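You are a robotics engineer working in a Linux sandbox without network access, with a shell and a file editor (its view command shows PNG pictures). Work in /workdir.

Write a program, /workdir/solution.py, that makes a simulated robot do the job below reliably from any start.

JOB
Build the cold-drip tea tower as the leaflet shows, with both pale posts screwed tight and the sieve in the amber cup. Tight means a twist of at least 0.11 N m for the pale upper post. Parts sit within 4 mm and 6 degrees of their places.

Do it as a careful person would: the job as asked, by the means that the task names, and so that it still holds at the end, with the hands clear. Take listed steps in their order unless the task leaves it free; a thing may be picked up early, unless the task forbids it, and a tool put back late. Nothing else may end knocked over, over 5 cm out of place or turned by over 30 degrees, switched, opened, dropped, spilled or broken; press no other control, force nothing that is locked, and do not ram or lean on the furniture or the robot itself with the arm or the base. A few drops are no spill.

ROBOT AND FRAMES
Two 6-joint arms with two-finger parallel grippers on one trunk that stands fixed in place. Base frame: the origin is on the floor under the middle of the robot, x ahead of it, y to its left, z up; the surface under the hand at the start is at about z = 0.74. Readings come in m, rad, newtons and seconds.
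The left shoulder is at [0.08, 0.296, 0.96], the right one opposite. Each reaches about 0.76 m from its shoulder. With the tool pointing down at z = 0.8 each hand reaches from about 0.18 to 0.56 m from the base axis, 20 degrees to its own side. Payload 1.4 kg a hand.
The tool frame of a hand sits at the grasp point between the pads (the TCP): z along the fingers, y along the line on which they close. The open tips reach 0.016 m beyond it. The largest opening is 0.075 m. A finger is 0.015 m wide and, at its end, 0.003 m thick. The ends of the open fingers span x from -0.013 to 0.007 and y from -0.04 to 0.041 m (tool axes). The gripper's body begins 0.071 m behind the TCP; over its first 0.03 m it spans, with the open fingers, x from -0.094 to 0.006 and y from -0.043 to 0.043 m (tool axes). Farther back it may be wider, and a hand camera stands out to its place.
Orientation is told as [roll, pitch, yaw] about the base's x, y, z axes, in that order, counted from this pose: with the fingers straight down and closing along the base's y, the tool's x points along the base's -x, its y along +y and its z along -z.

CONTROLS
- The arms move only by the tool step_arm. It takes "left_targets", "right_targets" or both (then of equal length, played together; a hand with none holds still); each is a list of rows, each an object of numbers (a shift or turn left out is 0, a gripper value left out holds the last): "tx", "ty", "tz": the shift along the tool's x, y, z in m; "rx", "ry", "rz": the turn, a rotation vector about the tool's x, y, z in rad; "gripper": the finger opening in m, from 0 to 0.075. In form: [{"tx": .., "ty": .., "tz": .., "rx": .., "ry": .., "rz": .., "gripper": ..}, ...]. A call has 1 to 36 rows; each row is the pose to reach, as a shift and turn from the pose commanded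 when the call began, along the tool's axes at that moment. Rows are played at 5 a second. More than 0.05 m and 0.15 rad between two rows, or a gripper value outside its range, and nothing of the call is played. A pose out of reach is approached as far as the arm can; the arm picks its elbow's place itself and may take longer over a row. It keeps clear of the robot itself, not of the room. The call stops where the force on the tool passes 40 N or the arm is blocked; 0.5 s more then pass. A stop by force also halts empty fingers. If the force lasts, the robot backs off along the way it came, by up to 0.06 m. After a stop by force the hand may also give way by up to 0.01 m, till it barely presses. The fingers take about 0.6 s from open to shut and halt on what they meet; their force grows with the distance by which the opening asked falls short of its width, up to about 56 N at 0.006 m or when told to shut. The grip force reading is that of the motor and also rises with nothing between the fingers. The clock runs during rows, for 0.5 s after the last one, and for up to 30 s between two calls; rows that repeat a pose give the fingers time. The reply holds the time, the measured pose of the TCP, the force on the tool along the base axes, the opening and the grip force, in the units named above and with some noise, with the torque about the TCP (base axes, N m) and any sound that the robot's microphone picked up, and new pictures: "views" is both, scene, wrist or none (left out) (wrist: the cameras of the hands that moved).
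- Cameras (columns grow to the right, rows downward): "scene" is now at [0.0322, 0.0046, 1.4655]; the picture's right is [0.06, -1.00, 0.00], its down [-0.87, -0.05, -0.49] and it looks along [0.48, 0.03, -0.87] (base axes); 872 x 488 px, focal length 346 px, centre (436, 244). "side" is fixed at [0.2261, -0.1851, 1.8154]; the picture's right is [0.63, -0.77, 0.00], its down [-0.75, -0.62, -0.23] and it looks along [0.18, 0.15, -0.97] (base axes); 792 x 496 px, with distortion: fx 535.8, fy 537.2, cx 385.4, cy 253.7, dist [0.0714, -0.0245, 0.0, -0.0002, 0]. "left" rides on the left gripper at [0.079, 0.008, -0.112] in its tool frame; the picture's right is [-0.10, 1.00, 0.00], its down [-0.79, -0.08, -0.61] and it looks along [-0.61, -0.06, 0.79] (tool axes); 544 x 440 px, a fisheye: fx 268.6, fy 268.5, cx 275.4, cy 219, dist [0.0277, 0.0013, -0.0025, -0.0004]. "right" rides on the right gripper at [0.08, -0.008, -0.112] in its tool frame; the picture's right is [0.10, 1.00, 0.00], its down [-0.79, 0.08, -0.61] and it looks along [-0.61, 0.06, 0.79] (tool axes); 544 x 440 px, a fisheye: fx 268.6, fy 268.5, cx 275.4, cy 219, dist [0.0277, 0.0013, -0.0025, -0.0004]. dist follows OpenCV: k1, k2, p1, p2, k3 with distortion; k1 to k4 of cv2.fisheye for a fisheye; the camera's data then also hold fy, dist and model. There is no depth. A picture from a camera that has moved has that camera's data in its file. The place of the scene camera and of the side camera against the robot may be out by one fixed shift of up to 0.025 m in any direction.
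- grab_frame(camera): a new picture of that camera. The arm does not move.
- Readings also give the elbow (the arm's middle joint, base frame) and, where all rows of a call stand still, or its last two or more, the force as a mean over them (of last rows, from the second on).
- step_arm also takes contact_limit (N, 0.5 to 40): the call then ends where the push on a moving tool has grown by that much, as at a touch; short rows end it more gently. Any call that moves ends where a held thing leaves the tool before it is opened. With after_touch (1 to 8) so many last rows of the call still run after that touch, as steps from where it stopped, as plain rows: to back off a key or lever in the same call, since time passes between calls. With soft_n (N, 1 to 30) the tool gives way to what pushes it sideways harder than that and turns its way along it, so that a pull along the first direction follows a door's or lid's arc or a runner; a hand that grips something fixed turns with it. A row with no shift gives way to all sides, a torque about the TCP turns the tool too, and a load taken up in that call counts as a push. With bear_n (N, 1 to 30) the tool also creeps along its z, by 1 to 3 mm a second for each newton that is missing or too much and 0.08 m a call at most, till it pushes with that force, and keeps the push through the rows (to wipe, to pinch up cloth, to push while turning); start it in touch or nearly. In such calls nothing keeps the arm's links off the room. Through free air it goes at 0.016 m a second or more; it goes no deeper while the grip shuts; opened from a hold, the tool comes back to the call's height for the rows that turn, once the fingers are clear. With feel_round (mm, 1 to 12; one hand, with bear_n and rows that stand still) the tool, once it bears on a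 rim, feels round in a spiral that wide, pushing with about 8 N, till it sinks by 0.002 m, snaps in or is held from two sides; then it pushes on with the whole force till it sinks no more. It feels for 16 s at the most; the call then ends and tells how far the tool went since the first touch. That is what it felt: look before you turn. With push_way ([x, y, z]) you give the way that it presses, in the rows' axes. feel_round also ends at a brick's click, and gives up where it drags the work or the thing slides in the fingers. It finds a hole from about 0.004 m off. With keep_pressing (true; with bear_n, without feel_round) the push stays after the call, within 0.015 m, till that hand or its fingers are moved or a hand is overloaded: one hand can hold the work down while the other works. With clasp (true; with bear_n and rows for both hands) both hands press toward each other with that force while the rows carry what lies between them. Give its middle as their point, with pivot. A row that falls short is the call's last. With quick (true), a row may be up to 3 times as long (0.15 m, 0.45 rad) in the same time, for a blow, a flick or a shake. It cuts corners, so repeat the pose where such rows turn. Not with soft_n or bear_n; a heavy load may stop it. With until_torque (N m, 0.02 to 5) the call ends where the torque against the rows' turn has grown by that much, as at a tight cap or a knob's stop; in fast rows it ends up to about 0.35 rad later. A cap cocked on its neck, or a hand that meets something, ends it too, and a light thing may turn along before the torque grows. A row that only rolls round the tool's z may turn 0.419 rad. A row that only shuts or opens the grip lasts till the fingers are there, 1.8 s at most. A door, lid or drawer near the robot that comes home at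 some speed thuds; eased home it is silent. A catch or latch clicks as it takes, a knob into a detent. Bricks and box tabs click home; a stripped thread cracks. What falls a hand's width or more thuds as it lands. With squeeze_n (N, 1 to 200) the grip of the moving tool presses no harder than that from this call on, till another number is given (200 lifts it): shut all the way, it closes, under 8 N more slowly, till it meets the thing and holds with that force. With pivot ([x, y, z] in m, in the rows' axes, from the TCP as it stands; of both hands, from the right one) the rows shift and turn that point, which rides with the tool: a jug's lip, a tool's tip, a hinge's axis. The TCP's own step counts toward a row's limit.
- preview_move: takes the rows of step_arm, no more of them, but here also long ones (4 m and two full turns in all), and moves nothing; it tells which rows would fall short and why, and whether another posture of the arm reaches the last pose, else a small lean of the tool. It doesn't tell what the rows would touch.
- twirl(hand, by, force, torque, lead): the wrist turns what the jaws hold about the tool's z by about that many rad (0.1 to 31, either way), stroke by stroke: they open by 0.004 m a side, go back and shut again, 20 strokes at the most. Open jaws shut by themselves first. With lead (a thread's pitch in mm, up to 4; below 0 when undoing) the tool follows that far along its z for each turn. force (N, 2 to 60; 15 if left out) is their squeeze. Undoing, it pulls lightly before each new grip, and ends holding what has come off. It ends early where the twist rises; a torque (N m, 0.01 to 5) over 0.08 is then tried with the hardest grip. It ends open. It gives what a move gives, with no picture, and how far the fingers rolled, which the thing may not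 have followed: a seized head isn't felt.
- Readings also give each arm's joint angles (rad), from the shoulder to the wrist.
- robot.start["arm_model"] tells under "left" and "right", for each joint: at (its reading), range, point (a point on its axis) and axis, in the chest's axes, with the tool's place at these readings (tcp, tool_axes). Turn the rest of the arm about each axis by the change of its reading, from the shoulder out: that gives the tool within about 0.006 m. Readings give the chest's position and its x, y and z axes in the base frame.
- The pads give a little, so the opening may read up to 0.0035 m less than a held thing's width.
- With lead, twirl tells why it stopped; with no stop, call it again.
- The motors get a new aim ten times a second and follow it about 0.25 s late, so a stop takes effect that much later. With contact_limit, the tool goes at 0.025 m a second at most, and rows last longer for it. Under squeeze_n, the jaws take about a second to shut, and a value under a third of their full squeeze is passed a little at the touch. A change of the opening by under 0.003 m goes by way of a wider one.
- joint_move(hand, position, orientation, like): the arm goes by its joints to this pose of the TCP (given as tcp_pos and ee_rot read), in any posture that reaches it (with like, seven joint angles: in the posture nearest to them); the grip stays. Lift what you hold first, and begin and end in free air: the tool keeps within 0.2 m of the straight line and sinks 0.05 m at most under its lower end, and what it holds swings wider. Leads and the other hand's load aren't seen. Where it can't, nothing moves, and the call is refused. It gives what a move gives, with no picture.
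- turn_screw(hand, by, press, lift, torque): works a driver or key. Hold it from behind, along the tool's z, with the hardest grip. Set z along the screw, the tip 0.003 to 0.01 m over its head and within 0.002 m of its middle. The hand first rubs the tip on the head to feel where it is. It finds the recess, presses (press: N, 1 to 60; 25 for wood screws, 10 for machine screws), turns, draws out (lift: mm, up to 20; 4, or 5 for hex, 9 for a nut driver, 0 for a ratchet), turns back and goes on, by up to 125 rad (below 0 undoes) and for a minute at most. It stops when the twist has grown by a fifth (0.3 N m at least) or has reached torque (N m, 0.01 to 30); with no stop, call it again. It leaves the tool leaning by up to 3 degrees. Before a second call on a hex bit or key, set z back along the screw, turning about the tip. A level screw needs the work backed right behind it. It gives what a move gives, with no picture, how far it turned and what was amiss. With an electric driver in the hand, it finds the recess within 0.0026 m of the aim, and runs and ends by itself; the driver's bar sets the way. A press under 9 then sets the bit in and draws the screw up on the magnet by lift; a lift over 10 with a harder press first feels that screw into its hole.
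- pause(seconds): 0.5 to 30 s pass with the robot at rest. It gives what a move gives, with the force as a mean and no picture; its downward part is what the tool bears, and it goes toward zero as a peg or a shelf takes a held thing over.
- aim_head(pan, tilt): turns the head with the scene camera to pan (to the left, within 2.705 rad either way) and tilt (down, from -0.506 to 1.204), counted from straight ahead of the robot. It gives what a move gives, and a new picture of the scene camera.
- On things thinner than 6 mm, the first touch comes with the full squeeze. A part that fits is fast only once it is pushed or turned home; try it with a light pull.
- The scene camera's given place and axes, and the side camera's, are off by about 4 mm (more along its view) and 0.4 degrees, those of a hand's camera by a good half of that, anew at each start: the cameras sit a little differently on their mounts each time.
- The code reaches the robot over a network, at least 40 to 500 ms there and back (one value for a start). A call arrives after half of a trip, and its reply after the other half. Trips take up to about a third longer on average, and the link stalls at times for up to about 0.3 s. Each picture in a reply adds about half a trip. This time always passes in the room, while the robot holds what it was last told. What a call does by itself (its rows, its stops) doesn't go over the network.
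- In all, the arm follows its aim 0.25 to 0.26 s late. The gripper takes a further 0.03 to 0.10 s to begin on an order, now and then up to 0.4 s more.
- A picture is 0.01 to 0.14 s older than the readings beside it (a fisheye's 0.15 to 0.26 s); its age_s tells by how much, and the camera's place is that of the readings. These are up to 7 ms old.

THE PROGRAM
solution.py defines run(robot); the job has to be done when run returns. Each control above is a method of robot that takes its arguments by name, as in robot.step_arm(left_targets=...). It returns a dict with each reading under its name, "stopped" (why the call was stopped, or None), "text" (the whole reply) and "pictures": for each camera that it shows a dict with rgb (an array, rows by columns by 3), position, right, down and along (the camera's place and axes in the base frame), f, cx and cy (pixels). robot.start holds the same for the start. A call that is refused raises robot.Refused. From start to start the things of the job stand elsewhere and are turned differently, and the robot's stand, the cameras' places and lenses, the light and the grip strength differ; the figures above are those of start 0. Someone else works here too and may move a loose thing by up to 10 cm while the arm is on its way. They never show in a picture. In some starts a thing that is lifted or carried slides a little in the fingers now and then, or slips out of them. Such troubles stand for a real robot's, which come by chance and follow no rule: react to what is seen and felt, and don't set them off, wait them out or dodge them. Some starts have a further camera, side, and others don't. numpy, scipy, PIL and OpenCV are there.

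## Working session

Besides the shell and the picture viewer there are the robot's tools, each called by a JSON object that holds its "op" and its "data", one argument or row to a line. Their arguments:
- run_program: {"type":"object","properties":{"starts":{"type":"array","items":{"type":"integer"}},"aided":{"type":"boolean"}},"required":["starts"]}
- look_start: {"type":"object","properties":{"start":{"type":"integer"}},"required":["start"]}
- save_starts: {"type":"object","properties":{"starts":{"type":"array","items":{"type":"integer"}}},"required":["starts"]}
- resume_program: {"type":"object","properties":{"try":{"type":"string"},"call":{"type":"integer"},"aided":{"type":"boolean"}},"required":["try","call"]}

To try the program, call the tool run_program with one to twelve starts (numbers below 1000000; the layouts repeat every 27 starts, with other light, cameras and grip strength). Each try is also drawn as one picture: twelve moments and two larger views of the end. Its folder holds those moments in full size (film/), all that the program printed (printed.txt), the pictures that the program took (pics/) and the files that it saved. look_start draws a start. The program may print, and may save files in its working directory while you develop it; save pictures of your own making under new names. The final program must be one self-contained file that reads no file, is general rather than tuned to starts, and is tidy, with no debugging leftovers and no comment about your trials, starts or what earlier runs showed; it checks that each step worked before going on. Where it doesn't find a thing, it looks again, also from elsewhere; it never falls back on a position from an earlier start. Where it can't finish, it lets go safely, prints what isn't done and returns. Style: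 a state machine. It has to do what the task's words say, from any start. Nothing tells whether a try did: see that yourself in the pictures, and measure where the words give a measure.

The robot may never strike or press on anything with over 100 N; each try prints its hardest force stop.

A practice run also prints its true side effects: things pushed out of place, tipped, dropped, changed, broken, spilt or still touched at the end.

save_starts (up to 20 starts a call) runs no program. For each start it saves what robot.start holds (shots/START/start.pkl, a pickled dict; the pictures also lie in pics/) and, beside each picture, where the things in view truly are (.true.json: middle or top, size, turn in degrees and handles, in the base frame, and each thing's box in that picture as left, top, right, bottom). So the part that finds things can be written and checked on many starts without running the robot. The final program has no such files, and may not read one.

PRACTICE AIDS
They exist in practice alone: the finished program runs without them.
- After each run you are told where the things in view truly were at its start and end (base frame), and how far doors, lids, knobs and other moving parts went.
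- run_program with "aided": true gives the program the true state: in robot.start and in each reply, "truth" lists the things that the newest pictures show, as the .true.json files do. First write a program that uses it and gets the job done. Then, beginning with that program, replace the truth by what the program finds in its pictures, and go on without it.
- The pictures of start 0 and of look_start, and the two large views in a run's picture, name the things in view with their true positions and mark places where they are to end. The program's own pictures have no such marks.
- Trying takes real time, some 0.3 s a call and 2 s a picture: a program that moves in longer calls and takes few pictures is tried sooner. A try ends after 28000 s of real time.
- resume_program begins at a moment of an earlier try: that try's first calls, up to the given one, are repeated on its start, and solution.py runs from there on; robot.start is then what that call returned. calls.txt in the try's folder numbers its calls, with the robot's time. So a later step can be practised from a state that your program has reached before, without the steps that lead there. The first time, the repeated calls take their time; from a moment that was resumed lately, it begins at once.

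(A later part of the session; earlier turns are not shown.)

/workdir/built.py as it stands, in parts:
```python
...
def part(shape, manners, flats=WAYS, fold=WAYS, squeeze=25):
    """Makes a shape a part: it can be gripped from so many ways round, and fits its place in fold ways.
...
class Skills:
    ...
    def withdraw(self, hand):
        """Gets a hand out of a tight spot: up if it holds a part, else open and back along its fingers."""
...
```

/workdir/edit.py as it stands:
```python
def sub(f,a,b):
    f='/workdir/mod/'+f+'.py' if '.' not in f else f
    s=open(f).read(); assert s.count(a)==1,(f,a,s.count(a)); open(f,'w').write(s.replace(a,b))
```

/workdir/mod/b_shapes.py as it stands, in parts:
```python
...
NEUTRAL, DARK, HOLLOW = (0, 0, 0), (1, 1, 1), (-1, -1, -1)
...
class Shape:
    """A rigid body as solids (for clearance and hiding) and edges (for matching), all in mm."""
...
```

```bash
cd /workdir; cmp solution.py solution_029.py && echo same; for s in 801 805 812 817 823 830; do echo == $s; grep -E "INJECT|TROUBLE|FAILED|TRUTH|CAP|find " runs/031_start$s/log.txt | awk 'f||/INJECT/{f=1;print}' | cut -c1-150 | head -48; done
```

```text
same
== 801
c48 p19 t112 INJECT drop beaker [0.555 -0.235 0.848]
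c49 p19 t116 TRUTH glass beaker [0.562 -0.128 0.767] off 85.5 tilt 90 yaw -96
c49 p19 t116 TROUBLE Trouble('the beaker slipped')
c55 p19 t120 find beaker 0.639 True ([0.564 -0.129 0.767] 90.2)
c118 p42 t232 TRUTH dark lower post [0.325 0.372 0.751] off 219 tilt 90 yaw 18
c118 p42 t232 INJECT drop first dark post [0.472 0.346 1.020]
c119 p42 t233 TROUBLE Trouble('the dark post slipped')
c125 p42 t238 find dark post 0.691 False ([0.329 0.372 0.747] 92.1)
c130 p45 t254 find dark post 0.695 True ([0.328 0.372 0.748] 90.4)
c196 p68 t359 INJECT drop second dark post [0.355 0.346 0.842]
c197 p68 t361 TROUBLE Trouble('the dark post slipped')
c203 p68 t366 find dark post 0.732 True ([0.278 0.329 0.749] 91.1)
c269 p91 t482 INJECT drop lower yoke [0.430 0.099 0.847]
c270 p91 t484 TROUBLE Trouble('the yoke slipped')
c276 p91 t489 find yoke 0.853 True ([0.451 0.133 0.755] 1.51)
c351 p114 t604 TRUTH pale upper post [0.445 0.177 0.759] off 95.4 tilt 90 yaw 86
c351 p114 t604 INJECT drop first pale post [0.504 0.120 0.906]
c352 p114 t605 TROUBLE Trouble('the pale post slipped')
c358 p114 t610 find pale post 0.574 False ([0.448 0.176 0.756] 92.1)
c363 p117 t629 find pale post 0.7 True ([0.446 0.175 0.758] 89.6)
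c409 p134 t704 CAP
== 805
c261 p82 t413 INJECT drop second pale post [0.500 0.170 0.884]
c262 p82 t414 TROUBLE Trouble('the pale post slipped')
c268 p82 t419 find pale post 0.714 False ([0.434 0.234 0.757] 90.4)
c273 p85 t436 find pale post 0.756 True ([0.434 0.234 0.758] 90.7)
c337 p108 t542 INJECT drop amber cup [0.464 -0.211 0.902]
c338 p108 t546 TRUTH amber brewing cup [0.387 -0.329 0.776] off 6.08 tilt 71 yaw -145
c338 p108 t546 TROUBLE Trouble('the amber cup slipped')
c340 p108 t549 TROUBLE Trouble('the amber cup slipped')
c342 p108 t553 TROUBLE Trouble('the amber cup slipped')
c348 p108 t558 find amber cup 0.656 False ([0.384 -0.329 0.783] 65.6)
c353 p111 t572 find amber cup 0.644 True ([0.388 -0.331 0.775] 69.9)
c422 p134 t687 INJECT drop sieve [0.402 -0.185 0.880]
c423 p134 t688 TROUBLE Trouble('the sieve slipped')
c429 p134 t693 find sieve 0.45 False False
c435 p137 t717 find sieve 0.47 False ([0.369 -0.227 0.754] 101)
c440 p140 t737 find sieve 0.471 False ([0.361 -0.222 0.744] 119)
c446 p143 t764 find sieve 0.544 False ([0.355 -0.239 0.770] 16.1)
c451 p146 t784 find sieve 0.654 False ([0.350 -0.236 0.771] 23.4)
c456 p149 t795 find sieve 0.672 False ([0.350 -0.236 0.771] 24)
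c461 p152 t806 find sieve 0.674 False ([0.350 -0.236 0.771] 24.2)
c466 p155 t815 find sieve 0.67 False ([0.350 -0.236 0.771] 24.2)
c516 p172 t896 CAP
== 812
c302 p96 t496 INJECT drop amber cup [0.552 -0.020 0.938]
c303 p96 t499 TRUTH amber brewing cup [0.512 -0.046 0.768] off 28.3 tilt 69 yaw 125
c303 p96 t499 TROUBLE Trouble('the amber cup slipped')
c305 p96 t503 TROUBLE Trouble('the amber cup slipped')
c307 p96 t507 TROUBLE Trouble('the amber cup slipped')
c313 p96 t512 find amber cup 0.595 False ([0.511 -0.046 0.770] 69.7)
c318 p99 t529 find amber cup 0.658 True ([0.512 -0.046 0.768] 69.1)
c373 p119 t623 TRUTH steel sieve [0.664 0.002 0.765] off 68.5 tilt 0 yaw 6
c375 p120 t624 TROUBLE Trouble('not where it was: sieve')
c381 p120 t630 find sieve 0.853 True ([0.666 0.003 0.765] 0.159)
c402 p129 t674 INJECT drop sieve [0.578 0.032 0.951]
c403 p129 t676 TROUBLE Trouble('the sieve slipped')
c409 p129 t680 find sieve 0.825 True ([0.644 0.025 0.765] 0.229)
c481 p152 t800 INJECT drop upper yoke [0.409 0.231 0.891]
c482 p152 t801 TROUBLE Trouble('the yoke slipped')
c489 p152 t807 find yoke 0.801 True ([0.384 0.259 0.755] 0.884)
c556 p175 t916 TRUTH blue water flask [0.473 -0.128 0.778] off 191 tilt 88 yaw 123
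c556 p175 t916 INJECT drop blue flask [0.425 -0.075 0.978]
c557 p175 t920 TRUTH blue water flask [0.524 -0.207 0.778] off 94 tilt 86 yaw -55
c557 p175 t920 TROUBLE Trouble('the blue flask slipped')
c563 p175 t925 find blue flask 0.627 False ([0.526 -0.207 0.777] 85.7)
c568 p178 t937 find blue flask 0.633 True ([0.526 -0.207 0.777] 85.7)
== 817
c37 p15 t118 INJECT drop beaker [0.408 0.130 0.842]
c38 p15 t121 TROUBLE Trouble('the beaker slipped')
c44 p15 t126 find beaker 0.559 True ([0.464 0.147 0.769] 0.333)
c190 p58 t361 INJECT drop lower yoke [0.356 0.332 0.908]
c191 p58 t364 TROUBLE Trouble('the yoke slipped')
c197 p58 t369 find yoke 0.856 True ([0.320 0.401 0.753] 0.0364)
c351 p105 t608 INJECT drop amber cup [0.240 -0.043 0.878]
c352 p105 t612 TROUBLE Trouble('the amber cup slipped')
c358 p105 t617 find amber cup 0.613 True ([0.244 -0.028 0.770] 0.0661)
c525 p156 t894 TRUTH blue water flask [0.430 -0.009 0.778] off 305 tilt 87 yaw 10
c525 p156 t894 INJECT drop blue flask [0.459 -0.052 0.922]
c526 p156 t898 TRUTH blue water flask [0.442 -0.014 0.777] off 13 tilt 90 yaw 148
c526 p156 t898 TROUBLE Trouble('the blue flask slipped')
c532 p156 t903 find blue flask 0.632 True ([0.443 -0.008 0.776] 89.9)
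c603 p179 t1036 TRUTH wooden flask lid [0.302 -0.054 0.764] off 174 tilt 141 yaw 67
c603 p179 t1036 INJECT drop lid [0.301 -0.014 1.026]
c604 p179 t1038 TROUBLE Trouble('the lid slipped')
c610 p179 t1043 find lid 0.784 False ([0.304 -0.049 0.762] 142)
c615 p182 t1056 find lid 0.731 True ([0.304 -0.048 0.763] 141)
c650 p195 t1118 TROUBLE Trouble('not where it was: lid')
c656 p195 t1124 find lid 0.785 True ([0.338 -0.158 0.761] 0.112)
== 823
c102 p38 t218 INJECT drop first dark post [0.489 0.398 1.012]
c103 p38 t220 TROUBLE Trouble('the dark post slipped')
c109 p38 t225 find dark post 0.731 False ([0.413 0.439 0.761] 85.7)
c114 p41 t238 find dark post 0.721 True ([0.413 0.438 0.761] 85.7)
c175 p63 t335 TROUBLE Trouble('the hand met something on its way to the dark post')
c183 p63 t343 find dark post 0.656 True ([0.411 0.437 0.762] 86.3)
c206 p72 t392 TRUTH dark lower post [0.366 0.311 0.759] off 131 tilt 90 yaw 93
c206 p72 t392 INJECT drop second dark post [0.372 0.353 0.871]
c207 p72 t393 TROUBLE Trouble('the dark post slipped')
c213 p72 t398 find dark post 0.659 True ([0.367 0.313 0.759] 89.7)
c233 p81 t445 TRUTH dark lower post [0.447 -0.095 0.829] off 288 tilt 1 yaw -23
c246 p84 t460 TRUTH wooden flask lid [0.347 -0.206 0.762] off 6.08 tilt 0 yaw -24
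c247 p84 t462 TRUTH wooden flask lid [0.345 -0.210 0.762] off 4.47 tilt 0 yaw -16
c362 p119 t641 TRUTH pale upper post [0.537 0.296 0.751] off 82.2 tilt 90 yaw -23
c362 p119 t641 INJECT drop first pale post [0.517 0.321 0.945]
c363 p119 t642 TROUBLE Trouble('the pale post slipped')
c369 p119 t647 find pale post 0.505 False ([0.539 0.297 0.750] 91.2)
c374 p122 t670 find pale post 0.586 True ([0.538 0.297 0.750] 89.3)
c441 p145 t795 TRUTH pale upper post [0.476 0.084 0.751] off 198 tilt 90 yaw -47
c441 p145 t795 INJECT drop second pale post [0.459 0.042 0.842]
c442 p145 t797 TROUBLE Trouble('the pale post slipped')
c448 p145 t802 find pale post 0.652 True ([0.478 0.085 0.749] 90.9)
c490 p162 t874 CAP
== 830
c339 p103 t518 INJECT drop sieve [0.586 -0.207 0.988]
c340 p103 t520 TROUBLE Trouble('the sieve slipped')
c346 p103 t524 find sieve 0.45 False False
c352 p106 t548 find sieve 0.45 False False
c358 p109 t572 find sieve 0.568 False ([0.601 -0.267 0.757] 97.7)
c363 p112 t591 find sieve 0.553 True ([0.602 -0.267 0.756] 98.6)
c365 p116 t610 TROUBLE Trouble('no grasp brings the sieve to its place')
c370 p116 t614 find sieve 0.564 True ([0.602 -0.268 0.756] 98.7)
c372 p120 t633 TROUBLE Trouble('no grasp brings the sieve to its place')
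c377 p120 t638 find sieve 0.558 True ([0.601 -0.268 0.757] 98.9)
c379 p124 t657 TROUBLE Trouble('no grasp brings the sieve to its place')
c384 p124 t662 find sieve 0.567 True ([0.601 -0.268 0.756] 98.5)
c386 p128 t679 TROUBLE Trouble('no grasp brings the sieve to its place')
c391 p128 t684 find sieve 0.574 True ([0.601 -0.268 0.756] 98.6)
c412 p137 t733 TRUTH steel sieve [0.465 -0.241 0.785] off 131 tilt 110 yaw -83
c448 p147 t786 TRUTH steel sieve [0.419 -0.019 0.779] off 221 tilt 109 yaw -115
c532 p171 t906 TRUTH wooden yoke [0.597 0.399 0.760] off 110 tilt 31 yaw -73
c532 p171 t906 INJECT drop upper yoke [0.602 0.324 0.959]
c533 p171 t907 TROUBLE Trouble('the yoke slipped')
c540 p171 t913 find yoke 0.45 False False
c546 p174 t933 find yoke 0.45 False False
c552 p177 t953 find yoke 0.45 False False
c557 p180 t969 find yoke 0.45 False False
c562 p183 t984 find yoke 0.45 False False
c567 p186 t1003 find yoke 0.45 False False
c569 p190 t1013 TROUBLE Trouble('the upper yoke is not to be found')
c574 p190 t1018 find yoke 0.45 False False
c580 p193 t1036 find yoke 0.45 False False
c586 p196 t1053 find yoke 0.45 False False
c591 p199 t1066 find yoke 0.45 False False
c596 p202 t1085 find yoke 0.45 False False
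c601 p205 t1098 find yoke 0.45 False False
c606 p208 t1114 find yoke 0.45 False False
c608 p212 t1129 TROUBLE Trouble('the upper yoke is not to be found')
c613 p212 t1134 find yoke 0.45 False False
c619 p215 t1152 find yoke 0.45 False False
c625 p218 t1167 find yoke 0.45 False False
c630 p221 t1184 find yoke 0.45 False False
c635 p224 t1197 find yoke 0.45 False False
c640 p227 t1214 find yoke 0.45 False False
c645 p230 t1225 find yoke 0.45 False False
c647 p234 t1236 TROUBLE Trouble('the upper yoke is not to be found')
c647 p234 t1236 FAILED upper yoke 16
```

```bash
cd /workdir; grep -n -A12 "INJECT drop amber" runs/031_start805/log.txt | cut -c1-200; sed -n '/INJECT drop sieve/,$p' runs/031_start830/log.txt | sed -n 20,62p | cut -c1-200; python3 - <<'E'
import cv2,numpy as np
ims=[cv2.imread(f'/workdir/runs/031_start830/ov/{k}.jpg') for k in (172,173,176,179)] if 0 else None
import glob,os
P=sorted(glob.glob('/workdir/runs/031_start830/pics/*.png'),key=lambda f:int(os.path.basename(f).split('_')[0]))
print([os.path.basename(p) for p in P[-70:-30]])
E
```

```text
151:c337 p108 t542 INJECT drop amber cup [0.464 -0.211 0.902]
152-c338 p108 t546 TRUTH amber brewing cup [0.387 -0.329 0.776] off 6.08 tilt 71 yaw -145
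153-c338 p108 t546 TROUBLE Trouble('the amber cup slipped')
154-c338 p108 t546 STATE RECOVER amber cup
155-c340 p108 t549 TROUBLE Trouble('the amber cup slipped')
156-c340 p108 t549 STATE RECOVER amber cup
157-c342 p108 t553 TROUBLE Trouble('the amber cup slipped')
158-c342 p108 t553 STATE RECOVER amber cup
159-c344 p108 t557 STATE SURVEY amber cup
160-c348 p108 t558 find amber cup 0.656 False ([0.384 -0.329 0.783] 65.6)
161-c348 p111 t558 doubted (amber cup) cpu 194
162-c353 p111 t572 find amber cup 0.644 True ([0.388 -0.331 0.775] 69.9)
163-c353 p114 t572 doubted () cpu 207
c370 p119 t614 STATE CHOOSE sieve
c372 p120 t633 plan left -inf 0 0.014 False
c372 p120 t633 TROUBLE Trouble('no grasp brings the sieve to its place')
c372 p120 t633 STATE RECOVER sieve
c373 p120 t636 STATE SURVEY sieve
c377 p120 t638 find sieve 0.558 True ([0.601 -0.268 0.757] 98.9)
c377 p123 t638 doubted () cpu 240
c377 p123 t638 STATE CHOOSE sieve
c379 p124 t657 plan left -inf 0 0.014 False
c379 p124 t657 TROUBLE Trouble('no grasp brings the sieve to its place')
c379 p124 t657 STATE RECOVER sieve
c380 p124 t660 STATE SURVEY sieve
c384 p124 t662 find sieve 0.567 True ([0.601 -0.268 0.756] 98.5)
c384 p127 t662 doubted () cpu 257
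c384 p127 t662 STATE CHOOSE sieve
c386 p128 t679 plan left -inf 0 0.014 False
c386 p128 t679 TROUBLE Trouble('no grasp brings the sieve to its place')
c386 p128 t679 STATE RECOVER sieve
c387 p128 t682 STATE SURVEY sieve
c391 p128 t684 find sieve 0.574 True ([0.601 -0.268 0.756] 98.6)
c391 p131 t684 doubted () cpu 272
c391 p131 t684 STATE CHOOSE sieve
c393 p132 t700 plan right -6.07 75 0.014 True
c393 p132 t700 STATE TAKE sieve
c398 p134 t711 approach 0.06 True [-33.3 -6.1 -137.0 mm 0.5 0.3 -0.4 deg]
c401 p135 t716 approach 0.03 True [-2.8 0.7 -61.4 mm -0.2 0.1 0.1 deg]
c404 p136 t719 approach 0.008 True [0.9 2.4 -31.6 mm -0.1 -0.0 -0.1 deg]
c406 p136 t723 short [-1.5 1.0 -1.8 mm -0.2 -0.0 0.0 deg]
c407 p136 t724 short [-1.3 0.9 -0.2 mm -0.2 -0.1 0.0 deg]
c411 p137 t729 in hand (0.816 0.77)
c411 p137 t729 held 0.0136 [-0.2 -0.3 -0.8 mm 0.2 -0.7 0.4 deg]
c411 p137 t729 STATE DELIVER sieve
c411 p137 t729 STATE SET_ASIDE sieve
c412 p137 t733 TRUTH steel sieve [0.465 -0.241 0.785] off 131 tilt 110 yaw -83
c414 p138 t734 in hand (0.664 0.667)
c418 p139 t739 above (False True) [-1.9 4.9 -2.4 mm -0.0 -0.0 -0.3 deg]
c421 p139 t743 feed -0.3,0.1,4.5/3.7 -1.4,-0.2,2.4/1.7 -1.9,-0.6,-0.0/0.5
c423 p140 t744 seated [2.3 0.7 -0.8 mm -0.1 0.7 0.6 deg]
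c425 p140 t748 STATE INSPECT sieve
c427 p141 t749 inspect True [-261.9 114.7 -93.5 mm 61.4 101.6 58.8 deg]
c427 p141 t749 STATE CHOOSE sieve
c429 p142 t750 plan right -3.5 90 0.0454 True
c429 p142 t750 STATE TAKE sieve
['552_left.png', '554_scene.png', '557_scene.png', '559_left.png', '562_left.png', '565_left.png', '571_left.png', '578_scene.png', '579_left.png', '580_right.png', '584_scene.png', '585_left.png', '586_right.png', '590_scene.png', '591_left.png', '592_right.png', '595_scene.png', '596_left.png', '597_right.png', '600_scene.png', '601_left.png', '602_right.png', '605_scene.png', '606_left.png', '607_right.png', '609_scene.png', '612_scene.png', '613_left.png', '614_right.png', '618_scene.png', '619_left.png', '620_right.png', '624_scene.png', '625_left.png', '626_right.png', '629_scene.png', '630_left.png', '631_right.png', '634_scene.png', '635_left.png']
```

```bash
cd /workdir; python3 - <<'E'
import cv2,numpy as np
d='/workdir/runs/031_start830/pics/'
ims=[cv2.imread(d+f'{k}.png') for k in ('579_left','585_left','591_left','596_left','601_left','606_left')]
cv2.imwrite('tmp/y.png',np.vstack([np.hstack(ims[:3]),np.hstack(ims[3:])]))
E
ls runs/031_start830/ck | sort -n | tail -22 | tr '\n' ' '; cat replay.py; sed -n 40,260p mod/d_vision.py
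```

```text
411.pkl 425.pkl 427.pkl 429.pkl 446.pkl 461.pkl 463.pkl 465.pkl 483.pkl 509.pkl 512.pkl 514.pkl 531.pkl 533.pkl 536.pkl 567.pkl 569.pkl 570.pkl 606.pkl 608.pkl 609.pkl 645.pkl # replays the searches of a survey on recorded pictures: python3 replay.py RUN CK [max]
import os; os.environ['OMP_NUM_THREADS']=os.environ['OPENBLAS_NUM_THREADS']='1'
from devkit import *
import devkit,d_search,g_skills
def pic(f):
    p=json.load(open(f[:-3]+'json')); p['rgb']=cv2.imread(f)[...,::-1].copy(); return p
def load(run,c):
    j=restore(f'{run}/ck/{c}.pkl',None); F=sorted(glob.glob(f'runs/{run}/pics/*.png'),key=lambda f:int(os.path.basename(f).split('_')[0]))
    F=[f for f in F if '/000_' not in f]; C=[int(l.split()[0]) for l in open(f'runs/{run}/calls.txt') if 'grab_frame' in l or 'aim_head' in l]; assert len(C)==len(F),(len(C),len(F)); P=dict(zip(C,F))
    st={s:picture_pose(json.load(open(f'runs/{run}/pics/000_{s}.json'))) for s in SIDE}
    trip=[n for n in sorted(P) if n>c and 'scene' in P[n] and 'left' in P.get(n+1,'') and 'right' in P.get(n+2,'')]
    def views(n):
        out=[View(pic(P[n]),j.scene.head)]
        for k,h in enumerate(j.hands):
            p=pic(P[n+1+k]); mount=pose(np.c_[unit([-.10*SIDE[h.side],1,0]),unit([-.79,-.08*SIDE[h.side],-.61]),unit([-.61,-.06*SIDE[h.side],.79])],[.0795,.008*SIDE[h.side],-.112])
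            if h.side not in M: M[h.side]=inv(h.read)@picture_pose(p)
            h.read=picture_pose(p)@inv(M[h.side]); h.q=joints(h.side,h.read); h.drift(); out.append(View(p,h.camera))
        return out
    M={}
    return j,trip,views
def truths(run,c,name):
    T=pickle.load(open(f'runs/{run}/truth.pkl','rb')); return [(n,fmt(p),t,y) for n,nm,p,t,y in T if name in nm and c<n<c+6][-2:]
if __name__=='__main__':
    run,c=sys.argv[1],int(sys.argv[2]); j,trip,views=load(run,c)
    d_search.log=lambda *w:print(*map(fmt,w),end=' | ')
    L={t:h[0] for t,h in j.doubted.items() if h}
    for t in j.doubted: print(t.name,truths(run,c,t.name.split()[0]))
    for n in trip[:int(sys.argv[3]) if len(sys.argv)>3 else 3]:
        j.arms.views=lambda c:views(n); t0=time.process_time(); j.search(L); print(n,'cpu %.0f'%(time.process_time()-t0),flush=True)
        if not j.doubted: break
        """
        window = self.image[low[1]:high[1], low[0]:high[0]]
        level = 8 * (cv2.blur(window.mean(2), (5, 5))[..., None] + 30)
        across, down = (cv2.Sobel(window, cv2.CV_32F, k, 1 - k) / level for k in (1, 0))
        ways = [(np.cos(angle), np.sin(angle)) for angle in np.arange(8, dtype=np.float32) * np.float32(np.pi / 8)]
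        size = np.array([norm(c * across + s * down) for c, s in ways])
        size = np.maximum(size - np.roll(size, 4, 0), 0)
        maps = list(size / (size + 0.04))
        if tone is not None:
            agrees = [np.sign((c * across + s * down) @ tone.astype(np.float32)) for c, s in ways]
            maps += [m * (0.7 + k * a) for k in (0.3, -0.3) for m, a in zip(maps[:8], agrees)]
        return np.array([cv2.GaussianBlur(m, (0, 0), 1.0) - 0.6 * cv2.blur(m, (13, 13)) for m in maps])


def blocked(shape, T, points, eye, margin):
    """Which lines of sight from an eye to points pass through a shape at pose T."""
    points, eye = apply(inv(T), points), apply(inv(T), eye[None])
    way, length = unit(eye - points) + 1e-9, norm(eye - points)
    a, b = (shape.low - 2 * MM - points) / way, (shape.high + 2 * MM - points) / way
    near, far = np.maximum(np.minimum(a, b).max(1), 2 * MM), np.minimum(np.maximum(a, b).min(1), length)
    hit = near < far
    if hit.any():
        steps = np.linspace(near[hit], far[hit], int(min(60, (far - near).max() / (2 * MM) + 2)), axis=1)
        clear = shape.distance(points[hit, None] + steps[..., None] * way[hit, None])
        hit[hit] = (clear < np.minimum(margin, 0.1 * steps - 0.8 * MM)).any(1)
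    return hit


def hidden(points, eye, screens, balls):
    """Which points an eye can't see behind screens (shape, pose, margin) or spheres (centres, radii)."""
    centres, radii = balls
    outside = norm(centres - eye) > radii + 0.02
    centres, radii = centres[outside] - eye, radii[outside]
    way = unit(points - eye)
    depth = np.clip(way @ centres.T, 0, norm(points - eye)[:, None])
    out = (norm(depth[..., None] * way[:, None] - centres) < radii).any(1)
    for shape, T, margin in screens:
        if not out.all():
            out[~out] = blocked(shape, T, points[~out], eye, margin)
    return out


class Match:
    """A shape's edges laid over a view; finds the small move of the shape that fits them best.

    A move is a shift and a turn about the shape's origin, in the room's axes, relative to the camera.
    """

    def __init__(self, view, shape, T, screens, balls):
        self.view, self.camera = view, view.camera.world()
        eye = self.camera[:3, 3]
        rows = shape.edges(apply(inv(T), eye[None])[0])
        apart = shape.spacing * MM * view.focal[0] / norm(apply(T, shape.middle[None])[0] - eye)
        rows = rows[::max(1, int(2.5 / apart))]
        points = apply(T, rows[:, :3])
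        seen = view.shows(view.pixels(apply(inv(self.camera), points)))
        own = [(shape, T, -0.4 * MM)] if shape.opaque else []
        seen[seen] = ~hidden(points[seen], eye, own + screens, balls)
        self.rows, self.share = rows[seen], rows[seen, 12].sum() / (rows[:, 12].sum() + 1e-9)
        self.weight, self.tone, self.outline = self.rows[:, 12], self.rows[:, 9:12], self.rows[:, 13]
        self.usable = self.weight.sum() > 8
        self.start = T

    def layout(self, move):
        """Pixels, outward normals and the pixels' derivatives by a further move."""
        T = nudge(self.start, move)
        to_camera = inv(self.camera)
        points = apply(to_camera @ T, self.rows[:, :3])
        pixels = self.view.pixels(points)
        slope = (self.view.pixels(points[:, None] + 1e-5 * to_camera[:3, :3].T) - pixels[:, None]) / 1e-5
        slope = np.swapaxes(slope, 1, 2)
        lever, tangent, outward = (self.rows[:, k:k + 3] @ T[:3, :3].T for k in (0, 3, 6))
        normal = unit((slope @ tangent[..., None])[:, ::-1, 0] * [-1, 1])
        normal *= np.where(((slope @ outward[..., None])[..., 0] * normal).sum(1) < 0, -1, 1)[:, None]
        return pixels, normal, np.concatenate([slope, np.cross(lever[:, None], slope)], 2)

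    def search(self, cov, count=3):
        """The most promising moves within a covariance, by sampling."""
        pixels, normal, J = self.layout(np.zeros(6))
        across = (normal[..., None] * J).sum(1)
        stiffness = across.T @ across / len(across)
        extent = np.sqrt(np.abs(np.linalg.eigvals(cov @ stiffness)))
        if extent.max() < 0.6:
            return [np.zeros(6)]
        pick = RANDOM.permutation(len(pixels))[:110]
        pixels, normal, J, weight = pixels[pick], normal[pick], J[pick], self.weight[pick]
        border = 3.5 * np.sqrt(((J @ cov) * J).sum(2).max()) + 8
        low = np.maximum(pixels.min(0) - border, 0).astype(int)
        high = np.minimum(pixels.max(0) + border, self.view.valid.shape[::-1]).astype(int)
        tone = unit(self.tone.sum(0))
        maps = self.view.evidence(low, high, tone)
        layer = np.round(np.arctan2(normal[:, 1], normal[:, 0]) / (np.pi / 8)).astype(int) % 16
        layer = np.where(self.tone[pick] @ tone < 0.7, layer % 8, layer + 8)
        precision = np.linalg.inv(cov)

        def score(moves):
            at = (moves @ J.reshape(-1, 6).T).reshape(len(moves), -1, 2) + (pixels - low + 0.5)
            at = np.clip(at.astype(int), 0, high - low - 1)
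            fit = maps[layer, at[..., 1], at[..., 0]] @ weight / weight.sum()
            return 120 * fit - 0.5 * ((moves @ precision) * moves).sum(1)

        def draw(cov, n):
            return RANDOM.standard_normal((n, 6)) @ np.linalg.cholesky(cov).T

        moves = draw(1.7 * cov, int(np.clip(25 * np.prod(1 + extent / 1.2), 300, 15000)))
        for step in (1.5, 1.0, 0.6, 0.4):
            best = moves[np.argsort(-score(moves))[:60]]
            jitter = np.linalg.inv(2 * precision + stiffness / step ** 2)
            moves = np.vstack([best, np.repeat(best, 10, 0) + draw(jitter, 600)])
        moves, chosen = moves[np.argsort(-score(moves))[:200]], []
        while len(moves) and len(chosen) < count:
            chosen.append(moves[0])
            moves = moves[(((moves - moves[0]) @ stiffness) * (moves - moves[0])).sum(1) > 1.5 ** 2]
        return chosen

    def offsets(self, pixels, normal, reach):
        """How far along each normal the picture's edge lies, and how clear it is."""
        steps = np.arange(-reach - 1.5, reach + 1.6, 0.5)
        sideways = np.array([-1.0, 0.0, 1.0])[:, None] * normal[:, None, None, ::-1] * [-1, 1]
        grid = pixels[:, None, None] + steps[:, None, None] * normal[:, None, None] + sideways
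        profile = self.view.sample(self.view.image, grid).mean(2)
        slope = profile[:, 2:] - profile[:, :-2]
        size = norm(slope)
        clear = size / (profile[:, 1:-1].mean(2) + 30)
        clear = np.clip((clear - 0.012) / (clear + 0.04), 0, 1)
        clear *= np.where((slope * self.tone[:, None]).sum(2) < 0, 0.5, 1)
        peak = (size[:, 1:-1] >= size[:, :-2]) & (size[:, 1:-1] > size[:, 2:])
        merit = peak * clear[:, 1:-1] * np.exp(-0.5 * (steps[2:-2] / (0.7 * reach)) ** 2)
        i, k = np.arange(len(pixels)), merit.argmax(1) + 1
        a, b, c = size[i, k - 1], size[i, k], size[i, k + 1]
        offset = steps[k + 1] + np.clip(0.25 * (a - c) / np.minimum(a - 2 * b + c, -1e-6), -0.5, 0.5)
        return offset, clear[i, k] * (merit.max(1) > 0)

    def refine(self, move, cov):
        """Settles a move on the edges; gives it with its information, its gradient and the share that fits."""
        precision = np.linalg.inv(cov)
        for reach, scale in ((3.0, 1.6), (2.0, 1.0), (1.5, 0.7), (1.5, 0.6)):
            pixels, normal, J = self.layout(move)
            offset, clear = self.offsets(pixels, normal, reach)
            J = np.c_[(normal[..., None] * J).sum(1), self.outline]
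            step = np.zeros(7)
            for _ in range(3):
                fits = 1 / (1 + ((offset - J @ step) / scale) ** 2) ** 2
                w = self.weight * clear * fits / 0.35 ** 2 / (1 + self.weight.sum() / 60)
                H, g = J.T @ (w[:, None] * J), J.T @ (w * offset)
                H[6, 6] += 1 / 0.25 ** 2
                step = np.linalg.solve(H + np.pad(precision, (0, 1)), g - np.r_[precision @ move, 0])
            move = move + step[:6]
        g = g[:6] - H[:6, 6] * g[6] / H[6, 6]
        H = H[:6, :6] - np.outer(H[:6, 6], H[:6, 6]) / H[6, 6]
        found = np.minimum(2 * clear, 1) * np.exp(-0.5 * ((offset - J @ step) / 0.6) ** 2)
        return Fit(move, H, g + H @ (move - step[:6]), found @ self.weight / self.weight.sum(),
                   move @ precision @ move, self.share, len(pixels))

    def best(self, cov):
        cov = cov + 1e-12 * np.eye(6)
        fits = [self.refine(move, cov) for move in [np.zeros(6)] + self.search(cov)]
        return max(fits, key=lambda fit: 80 * fit.quality - 0.5 * fit.surprise)


Fit = collections.namedtuple("Fit", "move information pull quality surprise share count")


class Scene:
    """The things, hands and cameras of the room, kept in line with the pictures."""

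    def __init__(self, start):
        self.belief = Belief()
        self.hands = {side: Hand(self.belief, side, start) for side in SIDE}
        self.head = Body(self.belief, "scene").put(picture_pose(start["pictures"]["scene"]), spread(14, 14, 0.5, 0.5))
        self.things, self.wall, self.slack = [], 0.66, 0.0

    def other(self, hand):
        return next(h for h in self.hands.values() if h is not hand)

    def add(self, name, shape):
        self.things.append(Body(self.belief, name, shape))
        return self.things[-1]

    def placed(self):
        return [thing for thing in self.things if thing.known()]

    def covers(self, but=None, hands=None):
        """What can hide a thing: screens (shape, pose, margin) and spheres. Only the sieve is sought through glass."""
        glass, hands = () if but and but.shape is SIEVE else GLASS, hands or self.hands.values()
        screens = [(t.shape, t.world(), 0.5 * MM) for t in self.placed()
                   if t is not but and (t.shape.opaque or t.shape in glass)]
        screens += [(PLATE, np.eye(4), 0.0)] + [screen for hand in hands for screen in hand.screens(hand.world())]
        balls = [hand.balls(hand.true_q()) for hand in hands]
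        return screens, [np.concatenate(part) for part in zip(*balls)]

    def find_mount(self, hand, view):
        """Corrects where a hand's camera sits by the outlines of its open fingers."""
        for pad, T in zip(hand.pads, hand.finger_poses(hand.world())):
            pad.put(T, spread(0.1, 0.1, 0, 0), hand)
        return self.observe([view], hand.pads, ([], (np.zeros((0, 3)), np.zeros(0))))

    def observe(self, views, things, covers=None):
        """Corrects the belief by these things' edges in these views; gives the fit of each pair in sight."""
        belief = self.belief
        mean, cov = belief.mean.copy(), belief.cov.copy()
        factors, fits = {}, {}
        for _, thing, view in itertools.product(range(2), things, views):
            T = thing.world()
            match = Match(view, thing.shape, T, *(covers or self.covers(thing)))
            if not match.usable:
                continue
            A = adjoint(np.eye(3), -T[:3, 3]) @ (thing.motion() - view.camera.motion())
            fit = fits[thing, view] = match.best(A @ belief.cov @ A.T * (4 if (thing, view) in factors else 1))
            factors.pop((thing, view), None)
            if fit.quality > thing.shape.good_fit:
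                information = A.T @ fit.information @ A
                factors[thing, view] = information, A.T @ fit.pull + information @ (belief.mean - mean)
            information = sum((f[0] for f in factors.values()), np.zeros_like(cov))
            posterior = np.linalg.solve(np.eye(len(mean)) + cov @ information, cov)
            belief.cov = (posterior + posterior.T) / 2
            belief.mean = mean + belief.cov @ sum((f[1] for f in factors.values()), np.zeros_like(mean))
        return fits
```

View /workdir/tmp/y.png

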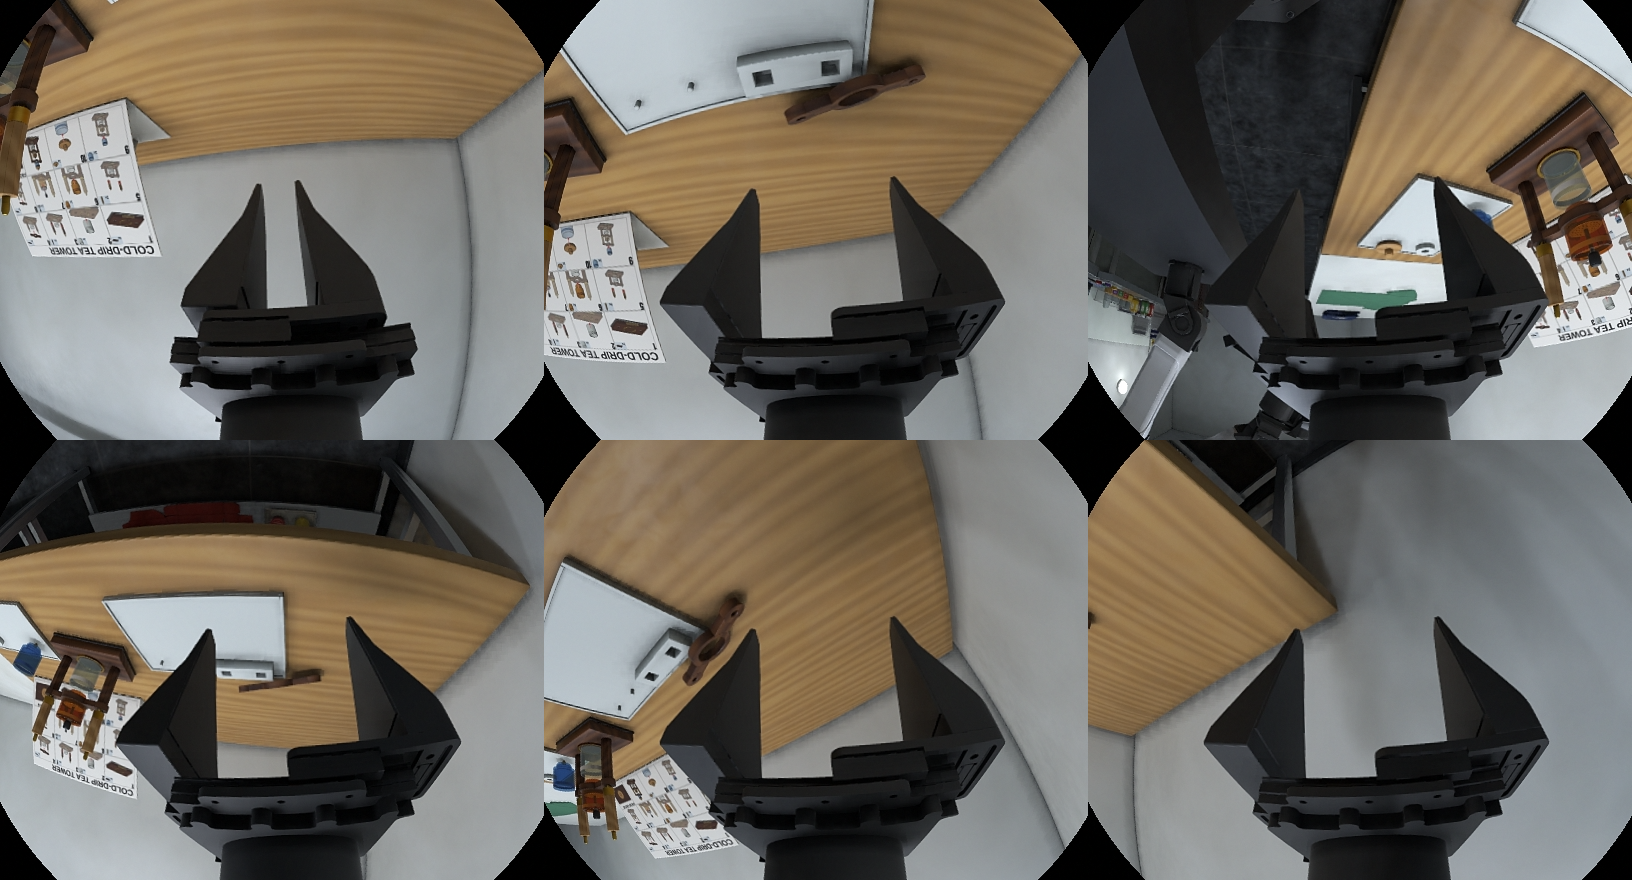

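```bash
cd /workdir; python3 - <<'E'
from edit import sub
sub('b_parts','''Shape("yoke", DARK, good_fit=0.45)''','''Shape("yoke", DARK, tilts=(0, 25, 45), good_fit=0.45)''')
sub('d_search','''1 if len(shape.tilts) > 1 else 18''','''1 if shape.fold > 2 else 18''')
sub('d_search','''0.4 if fallen or len(shape.tilts) == 1 else 99''','''0.4 if fallen or shape.fold <= 2 else 99''')
sub('h_states','''                part.base = part.parent = None
            self.withdraw(hand)
''','''                part.base = part.parent = None
        for hand in self.hands:
            self.withdraw(hand)
''')
E
python3 replay.py 031_start830 536 5; sed -n 259,300p runs/027_start432/log.txt | cut -c1-330; sed -n '/c233 /,/c250 /p' runs/031_start823/log.txt | cut -c1-200
```

```text
yoke [(541, '[0.578 0.008 0.852]', 0, 79.0), (541, '[0.597 0.399 0.760]', 31, -73.0)]
find yoke 0.45 False False | 538 cpu 12
find yoke 0.746 True ([0.597 0.400 0.759] 30.9) | 544 cpu 6
c619 p166 t1272 STATE DELIVER blue flask
c619 p166 t1272 STATE SET_ASIDE blue flask
c623 p167 t1286 in hand (0.709 0.67)
c627 p168 t1292 above (False True) [0.2 5.9 1.0 mm -0.2 -0.2 -0.3 deg]
c637 p168 t1304 feed 0.7,1.1,6.0/5.1 0.3,1.9,5.8/3.6 -0.4,2.4,6.5/3.1 -0.0,2.0,6.5/2.6 0.4,1.8,6.6/2.1 0.3,1.4,6.6/1.6 0.1,1.2,6.6/0.5 0.4,0.7,6.7/0.1 0.2,0.7,6.8/-0.1 -0.4,0.4,7.2/-0.3
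c639 p169 t1305 seated [1.5 7.5 -1.5 mm 1.4 1.0 2.9 deg]
c642 p170 t1309 in hand (0.727 0.689)
c646 p171 t1314 above (False True) [2.3 5.5 1.5 mm -0.3 -0.2 0.1 deg]
c656 p171 t1326 feed 0.7,0.4,5.9/5.4 0.5,0.8,5.7/3.4 -0.1,2.0,5.7/1.4 -0.0,2.2,5.8/0.9 0.5,1.9,6.2/0.4 0.7,1.8,6.0/0.3 0.7,1.8,6.2/-0.2 0.6,1.4,6.7/-0.3 0.3,1.6,6.8/-0.1 0.3,-0.0,6.8/-0.3
c658 p172 t1328 seated [1.9 6.8 0.6 mm 1.1 -0.1 2.5 deg]
c661 p173 t1331 in hand (0.736 0.695)
c665 p174 t1337 above (False True) [0.7 5.4 1.4 mm -0.2 -0.1 -0.4 deg]
c675 p174 t1349 feed 1.0,0.5,5.4/4.5 1.0,1.9,5.5/2.7 0.9,2.5,5.4/2.2 0.7,2.5,5.6/1.7 0.5,2.3,6.2/1.2 0.6,2.2,6.2/0.7 0.0,1.8,6.8/0.2 0.1,0.5,7.0/0.3 0.0,0.4,7.0/0.2 -0.3,-0.4,6.6/-0.1
c677 p175 t1350 seated [1.2 6.8 -0.0 mm 0.9 -0.1 2.5 deg]
c680 p176 t1354 in hand (0.734 0.693)
c684 p177 t1359 above (False True) [2.1 5.8 0.2 mm -0.1 -0.1 -0.2 deg]
c693 p177 t1370 feed 0.0,0.3,5.9/4.1 0.5,1.0,5.6/2.1 -0.3,2.3,5.8/0.3 1.5,1.7,6.1/0.2 1.0,1.7,6.1/0.2 0.0,2.1,6.8/-0.1 0.6,1.6,7.0/0.3 0.7,1.5,6.9/0.2 -0.4,0.5,7.1/-0.2
c695 p178 t1371 seated [1.4 6.8 -0.9 mm 1.0 0.3 2.7 deg]
c696 p178 t1373 TROUBLE Trouble('the blue flask does not go in')
c696 p178 t1373 STATE RECOVER blue flask
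c700 p179 t1380 in hand (0.711 0.672)
c700 p179 t1380 STATE SURVEY blue flask
c700 p179 t1380 STATE DELIVER blue flask
c700 p179 t1380 STATE SET_ASIDE blue flask
c703 p180 t1393 in hand (0.689 0.648)
c707 p181 t1399 above (True True) [-0.5 4.0 2.5 mm -0.3 -0.3 -0.0 deg]
c711 p181 t1404 feed -0.7,-1.9,2.7/3.5 -0.5,-0.0,1.7/3.0 -0.4,0.4,1.2/1.3 -0.3,0.3,1.0/0.1
c713 p182 t1405 seated [-0.6 1.1 0.6 mm -0.5 -0.1 -0.2 deg]
c715 p182 t1411 STATE INSPECT blue flask
c717 p183 t1412 inspect True [33.2 132.5 -155.4 mm 54.9 -102.7 -111.9 deg]
c717 p183 t1412 STATE CHOOSE blue flask
c719 p184 t1415 plan left -0.586 70 0.0575 False
c719 p184 t1415 STATE TAKE blue flask
c725 p186 t1429 approach 0.06 True [23.1 22.4 -136.7 mm 0.0 0.0 0.1 deg]
c728 p187 t1434 approach 0.03 True [-0.3 1.5 -61.8 mm 0.1 -0.2 -0.0 deg]
c731 p188 t1438 approach 0.008 True [-0.4 -0.4 -32.3 mm -0.2 -0.3 0.0 deg]
c733 p188 t1442 short [-1.1 0.3 -2.8 mm -0.1 -0.2 0.1 deg]
c734 p188 t1443 short [0.0 1.5 -0.9 mm -0.3 -0.3 -0.1 deg]
c738 p189 t1449 in hand (0.584 0.547)
c738 p189 t1449 held 0.0573 [-0.1 0.1 -2.4 mm -0.2 -0.7 0.4 deg]
c738 p189 t1449 STATE DELIVER blue flask
c739 p189 t1453 stop step_arm stopped in row 8 (left hand): the held thing left the tool; the commanded pose is now the measured one
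c233 p81 t445 TRUTH dark lower post [0.447 -0.095 0.829] off 288 tilt 1 yaw -23
c235 p82 t446 in hand (0.737 0.707 0.659)
c239 p83 t452 above (True True) [0.7 -2.0 6.7 mm -0.5 -0.5 -0.1 deg]
c243 p83 t456 feed -0.4,0.2,5.9/6.2 -0.0,-0.2,3.5/4.2 0.1,-0.7,2.0/2.2 -0.2,0.3,0.5/0.3
c245 p84 t458 seated [0.5 -0.7 0.4 mm -0.5 -0.6 -0.1 deg]
c246 p84 t460 TRUTH wooden flask lid [0.347 -0.206 0.762] off 6.08 tilt 0 yaw -24
c247 p84 t462 TRUTH wooden flask lid [0.345 -0.210 0.762] off 4.47 tilt 0 yaw -16
c247 p84 t462 STATE INSPECT second dark post
c249 p85 t463 inspect True [79.0 -286.2 -1.6 mm -0.7 -0.4 170.0 deg]
c249 p85 t463 STATE CHOOSE second dark post
c251 p86 t465 plan left -0.777 30 0.021 False
c251 p86 t465 STATE TAKE second dark post
c256 p87 t478 again lid 0.143
c256 p88 t478 approach 0.06 True [-11.8 -2.6 -86.4 mm 0.7 0.3 1.8 deg]
c259 p89 t481 approach 0.03 True [-1.7 -0.9 -64.8 mm 0.7 -0.1 0.3 deg]
c262 p90 t484 approach 0.008 True [1.2 1.0 -31.8 mm -0.0 -0.2 -0.9 deg]
c264 p90 t488 short [0.9 0.1 -0.9 mm 0.0 0.1 0.1 deg]
c268 p91 t493 in hand (0.759 0.719 0.601)
c268 p91 t493 held 0.0201 [-0.3 0.2 -0.4 mm -0.7 -0.8 -0.8 deg]
c268 p91 t493 STATE DELIVER second dark post
c273 p93 t508 in hand (0.776 0.738 0.65)
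c278 p95 t516 above (True True) [-0.2 0.6 22.9 mm -0.0 -0.3 0.3 deg]
c286 p95 t525 feed 0.5,-0.2,20.4/20.9 -0.6,-0.0,18.4/18.9 -0.0,0.1,16.7/16.9 -0.5,0.4,14.1/14.9 -0.2,-0.1,12.6/12.9 -0.5,-1.0,7.9/7.9 0.3,-0.0,2.5/2.9 0.0,-0.8,0.1/0.3
c289 p97 t526 seated [-0.1 -0.3 -0.1 mm -0.1 -0.1 0.9 deg]
c291 p97 t531 STATE INSPECT second dark post
c294 p99 t532 inspect True [0.1 0.3 0.0 mm -0.2 0.2 -178.8 deg]
c294 p99 t532 STATE CHOOSE lower yoke
c296 p100 t536 plan left -0.383 15 0.0595 False
c296 p100 t536 STATE TAKE lower yoke
c301 p102 t545 approach 0.06 True [-15.5 0.6 -137.6 mm 0.3 0.5 0.3 deg]
c304 p103 t550 low (board l 0.437 0.769)
c304 p103 t550 approach 0.03 True [0.2 -1.9 -61.6 mm 0.1 0.4 -0.2 deg]
c307 p104 t553 approach 0.008 True [-0.4 -1.1 -30.0 mm 0.3 0.1 -0.3 deg]
c309 p104 t557 short [-0.7 -0.4 -0.9 mm 0.2 0.1 -0.3 deg]
c313 p105 t562 in hand (0.757 0.716)
c313 p105 t562 held 0.0579 [-0.6 0.1 -0.7 mm 0.1 -0.0 -0.2 deg]
c313 p105 t562 STATE DELIVER lower yoke
c319 p107 t583 in hand (0.807 0.766)
c324 p109 t592 above (True True True) [0.8 -1.1 30.6 mm 0.0 -0.3 -0.1 deg]
c334 p109 t602 feed 0.7,0.1,29.6/29.2 -0.9,0.5,26.4/27.2 0.4,-0.1,25.4/25.3 0.5,0.0,23.8/23.3 0.5,0.2,20.9/21.3 0.4,0.7,16.1/16.3 -0.3,0.5,11.1/11.3 -0.7,-0.2,6.2/6.3 -0.4,0.3,2.1/1.3 -0.8,-0.1,-0.1/-
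c337 p111 t604 seated [-0.7 0.1 0.3 mm -0.1 0.2 -0.0 deg]
c339 p111 t609 STATE INSPECT lower yoke
c342 p113 t610 inspect True [-0.6 0.1 0.3 mm -0.3 0.2 -0.0 deg]
c342 p113 t610 STATE CHOOSE first pale post
c344 p114 t614 plan left -0.47 45 0.021 False
c344 p114 t614 STATE TAKE first pale post
c349 p116 t621 approach 0.06 True [-35.5 2.9 -99.8 mm 0.7 -0.3 -0.1 deg]
c352 p117 t625 approach 0.03 True [-2.9 3.1 -61.8 mm -0.2 -0.1 0.4 deg]
c355 p118 t628 approach 0.008 True [-2.4 0.2 -29.6 mm -0.3 -0.0 0.1 deg]
c357 p118 t632 short [-0.8 0.4 -0.4 mm -0.1 -0.1 0.0 deg]
c361 p119 t637 in hand (0.788 0.75)
c361 p119 t637 held 0.0206 [-0.5 -0.0 -0.5 mm -1.0 -1.0 0.0 deg]
c361 p119 t637 STATE DELIVER first pale post
c362 p119 t641 TRUTH pale upper post [0.537 0.296 0.751] off 82.2 tilt 90 yaw -23
c362 p119 t641 INJECT drop first pale post [0.517 0.321 0.945]
c363 p119 t642 TROUBLE Trouble('the pale post slipped')
c363 p119 t642 STATE RECOVER first pale post
c365 p119 t646 STATE SURVEY first pale post
c369 p119 t647 find pale post 0.505 False ([0.539 0.297 0.750] 91.2)
c369 p122 t647 doubted (pale post) cpu 237
c374 p122 t670 find pale post 0.586 True ([0.538 0.297 0.750] 89.3)
c374 p125 t670 doubted () cpu 254
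c374 p125 t670 STATE CHOOSE first pale post
c376 p126 t688 plan left -0.447 45 0.021 False
c376 p126 t688 STATE TAKE first pale post
c381 p128 t696 approach 0.06 True [-35.9 -1.6 -96.6 mm -2.0 0.2 -2.0 deg]
c384 p129 t700 approach 0.03 True [-2.9 1.3 -60.5 mm -0.1 0.1 0.1 deg]
c387 p130 t704 approach 0.008 True [0.3 -0.1 -30.9 mm -0.1 -0.2 0.3 deg]
c389 p130 t708 short [0.1 -0.4 0.5 mm 0.2 -0.1 0.1 deg]
c393 p131 t714 in hand (0.707 0.68)
c393 p131 t714 held 0.0207 [0.2 0.1 0.1 mm 0.0 -0.8 0.7 deg]
c393 p131 t714 STATE DELIVER first pale post
c398 p133 t728 in hand (0.785 0.744)
c403 p135 t736 above (True True) [-1.9 -0.7 13.6 mm 0.2 0.4 -0.4 deg]
c411 p135 t744 feed -1.6,0.3,10.7/13.1 -1.3,0.5,10.8/12.4 1.0,-1.6,9.8/11.2 0.3,0.4,8.9/10.7 -0.8,0.2,6.9/8.7 0.7,0.0,5.7/6.7 0.2,-0.3,3.8/4.7 0.1,0.4,-0.2/0.9
c414 p137 t746 seated [0.0 -0.0 -0.4 mm -0.2 0.3 -0.5 deg]
c416 p137 t750 STATE INSPECT first pale post
c419 p139 t752 inspect True [-0.1 0.0 -0.2 mm 0.1 -0.1 44.4 deg]
c419 p139 t752 STATE SCREW first pale post
c419 p139 t752 STATE CHOOSE second pale post
c421 p140 t755 plan left -3.86 90 0.021 True
c421 p140 t755 STATE TAKE second pale post
c426 p142 t764 low (board l 0.4 0.866)
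c426 p142 t764 approach 0.06 True [1.0 1.5 -103.9 mm -0.2 0.4 0.2 deg]
c429 p143 t768 approach 0.03 True [-0.5 -0.7 -61.2 mm 0.3 0.5 0.1 deg]
c432 p144 t771 approach 0.008 True [-1.4 -1.5 -31.8 mm 0.6 -0.0 0.2 deg]
c434 p144 t775 short [0.0 -1.4 -1.3 mm 0.4 0.1 0.1 deg]
c435 p144 t776 short [0.0 -0.4 1.0 mm 0.3 0.1 0.1 deg]
c439 p145 t781 in hand (0.735 0.696)
c439 p145 t781 held 0.0199 [-2.6 0.2 0.0 mm -0.3 1.8 -1.6 deg]
c439 p145 t781 STATE DELIVER second pale post
c439 p145 t781 STATE SET_ASIDE second pale post
c441 p145 t795 TRUTH pale upper post [0.476 0.084 0.751] off 198 tilt 90 yaw -47
c441 p145 t795 stop step_arm thud
c441 p145 t795 INJECT drop second pale post [0.459 0.042 0.842]
c442 p145 t797 TROUBLE Trouble('the pale post slipped')
c442 p145 t797 STATE RECOVER second pale post
c444 p145 t801 STATE SURVEY second pale post
c448 p145 t802 find pale post 0.652 True ([0.478 0.085 0.749] 90.9)
c448 p148 t802 doubted () cpu 278
c448 p148 t802 STATE CHOOSE second pale post
c450 p149 t812 plan left -1.18 55 0.021 False
c450 p149 t812 STATE TAKE second pale post
c455 p151 t821 approach 0.06 True [-55.4 -2.9 -137.4 mm 0.1 0.6 -0.2 deg]
c458 p151 t826 again amber cup 0.194
c458 p152 t826 approach 0.03 True [0.2 -2.1 -61.1 mm 0.8 0.1 -0.7 deg]
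c461 p152 t829 again plinth 0.156
c461 p153 t829 approach 0.008 True [1.2 -0.9 -29.8 mm 1.0 -0.4 -0.6 deg]
c463 p153 t833 short [-1.4 -0.5 -0.6 mm 0.4 -0.1 -0.4 deg]
c467 p154 t838 in hand (0.685 0.647)
c467 p154 t838 held 0.0202 [-1.3 0.0 1.4 mm -0.1 -0.6 -0.4 deg]
c467 p154 t838 STATE DELIVER second pale post
c472 p156 t854 in hand (0.766 0.727)
c477 p158 t861 above (True True) [-0.6 1.4 11.5 mm 0.9 0.2 -0.1 deg]
c482 p158 t866 feed -0.1,-0.8,10.5/10.6 -0.3,-0.4,7.9/8.6 -0.0,-0.4,6.4/6.6 0.2,-0.3,4.4/4.6 -0.4,0.6,0.2/0.1
c485 p160 t868 seated [-0.2 0.1 0.4 mm -0.3 -0.2 0.4 deg]
c487 p160 t872 STATE INSPECT second pale post
c490 p162 t874 inspect True [-0.2 0.1 0.4 mm -0.1 -0.1 -29.9 deg]
c490 p162 t874 STATE SCREW second pale post
c490 p162 t874 CAP
c490 p162 t874 END cpu 289 rss 394
```

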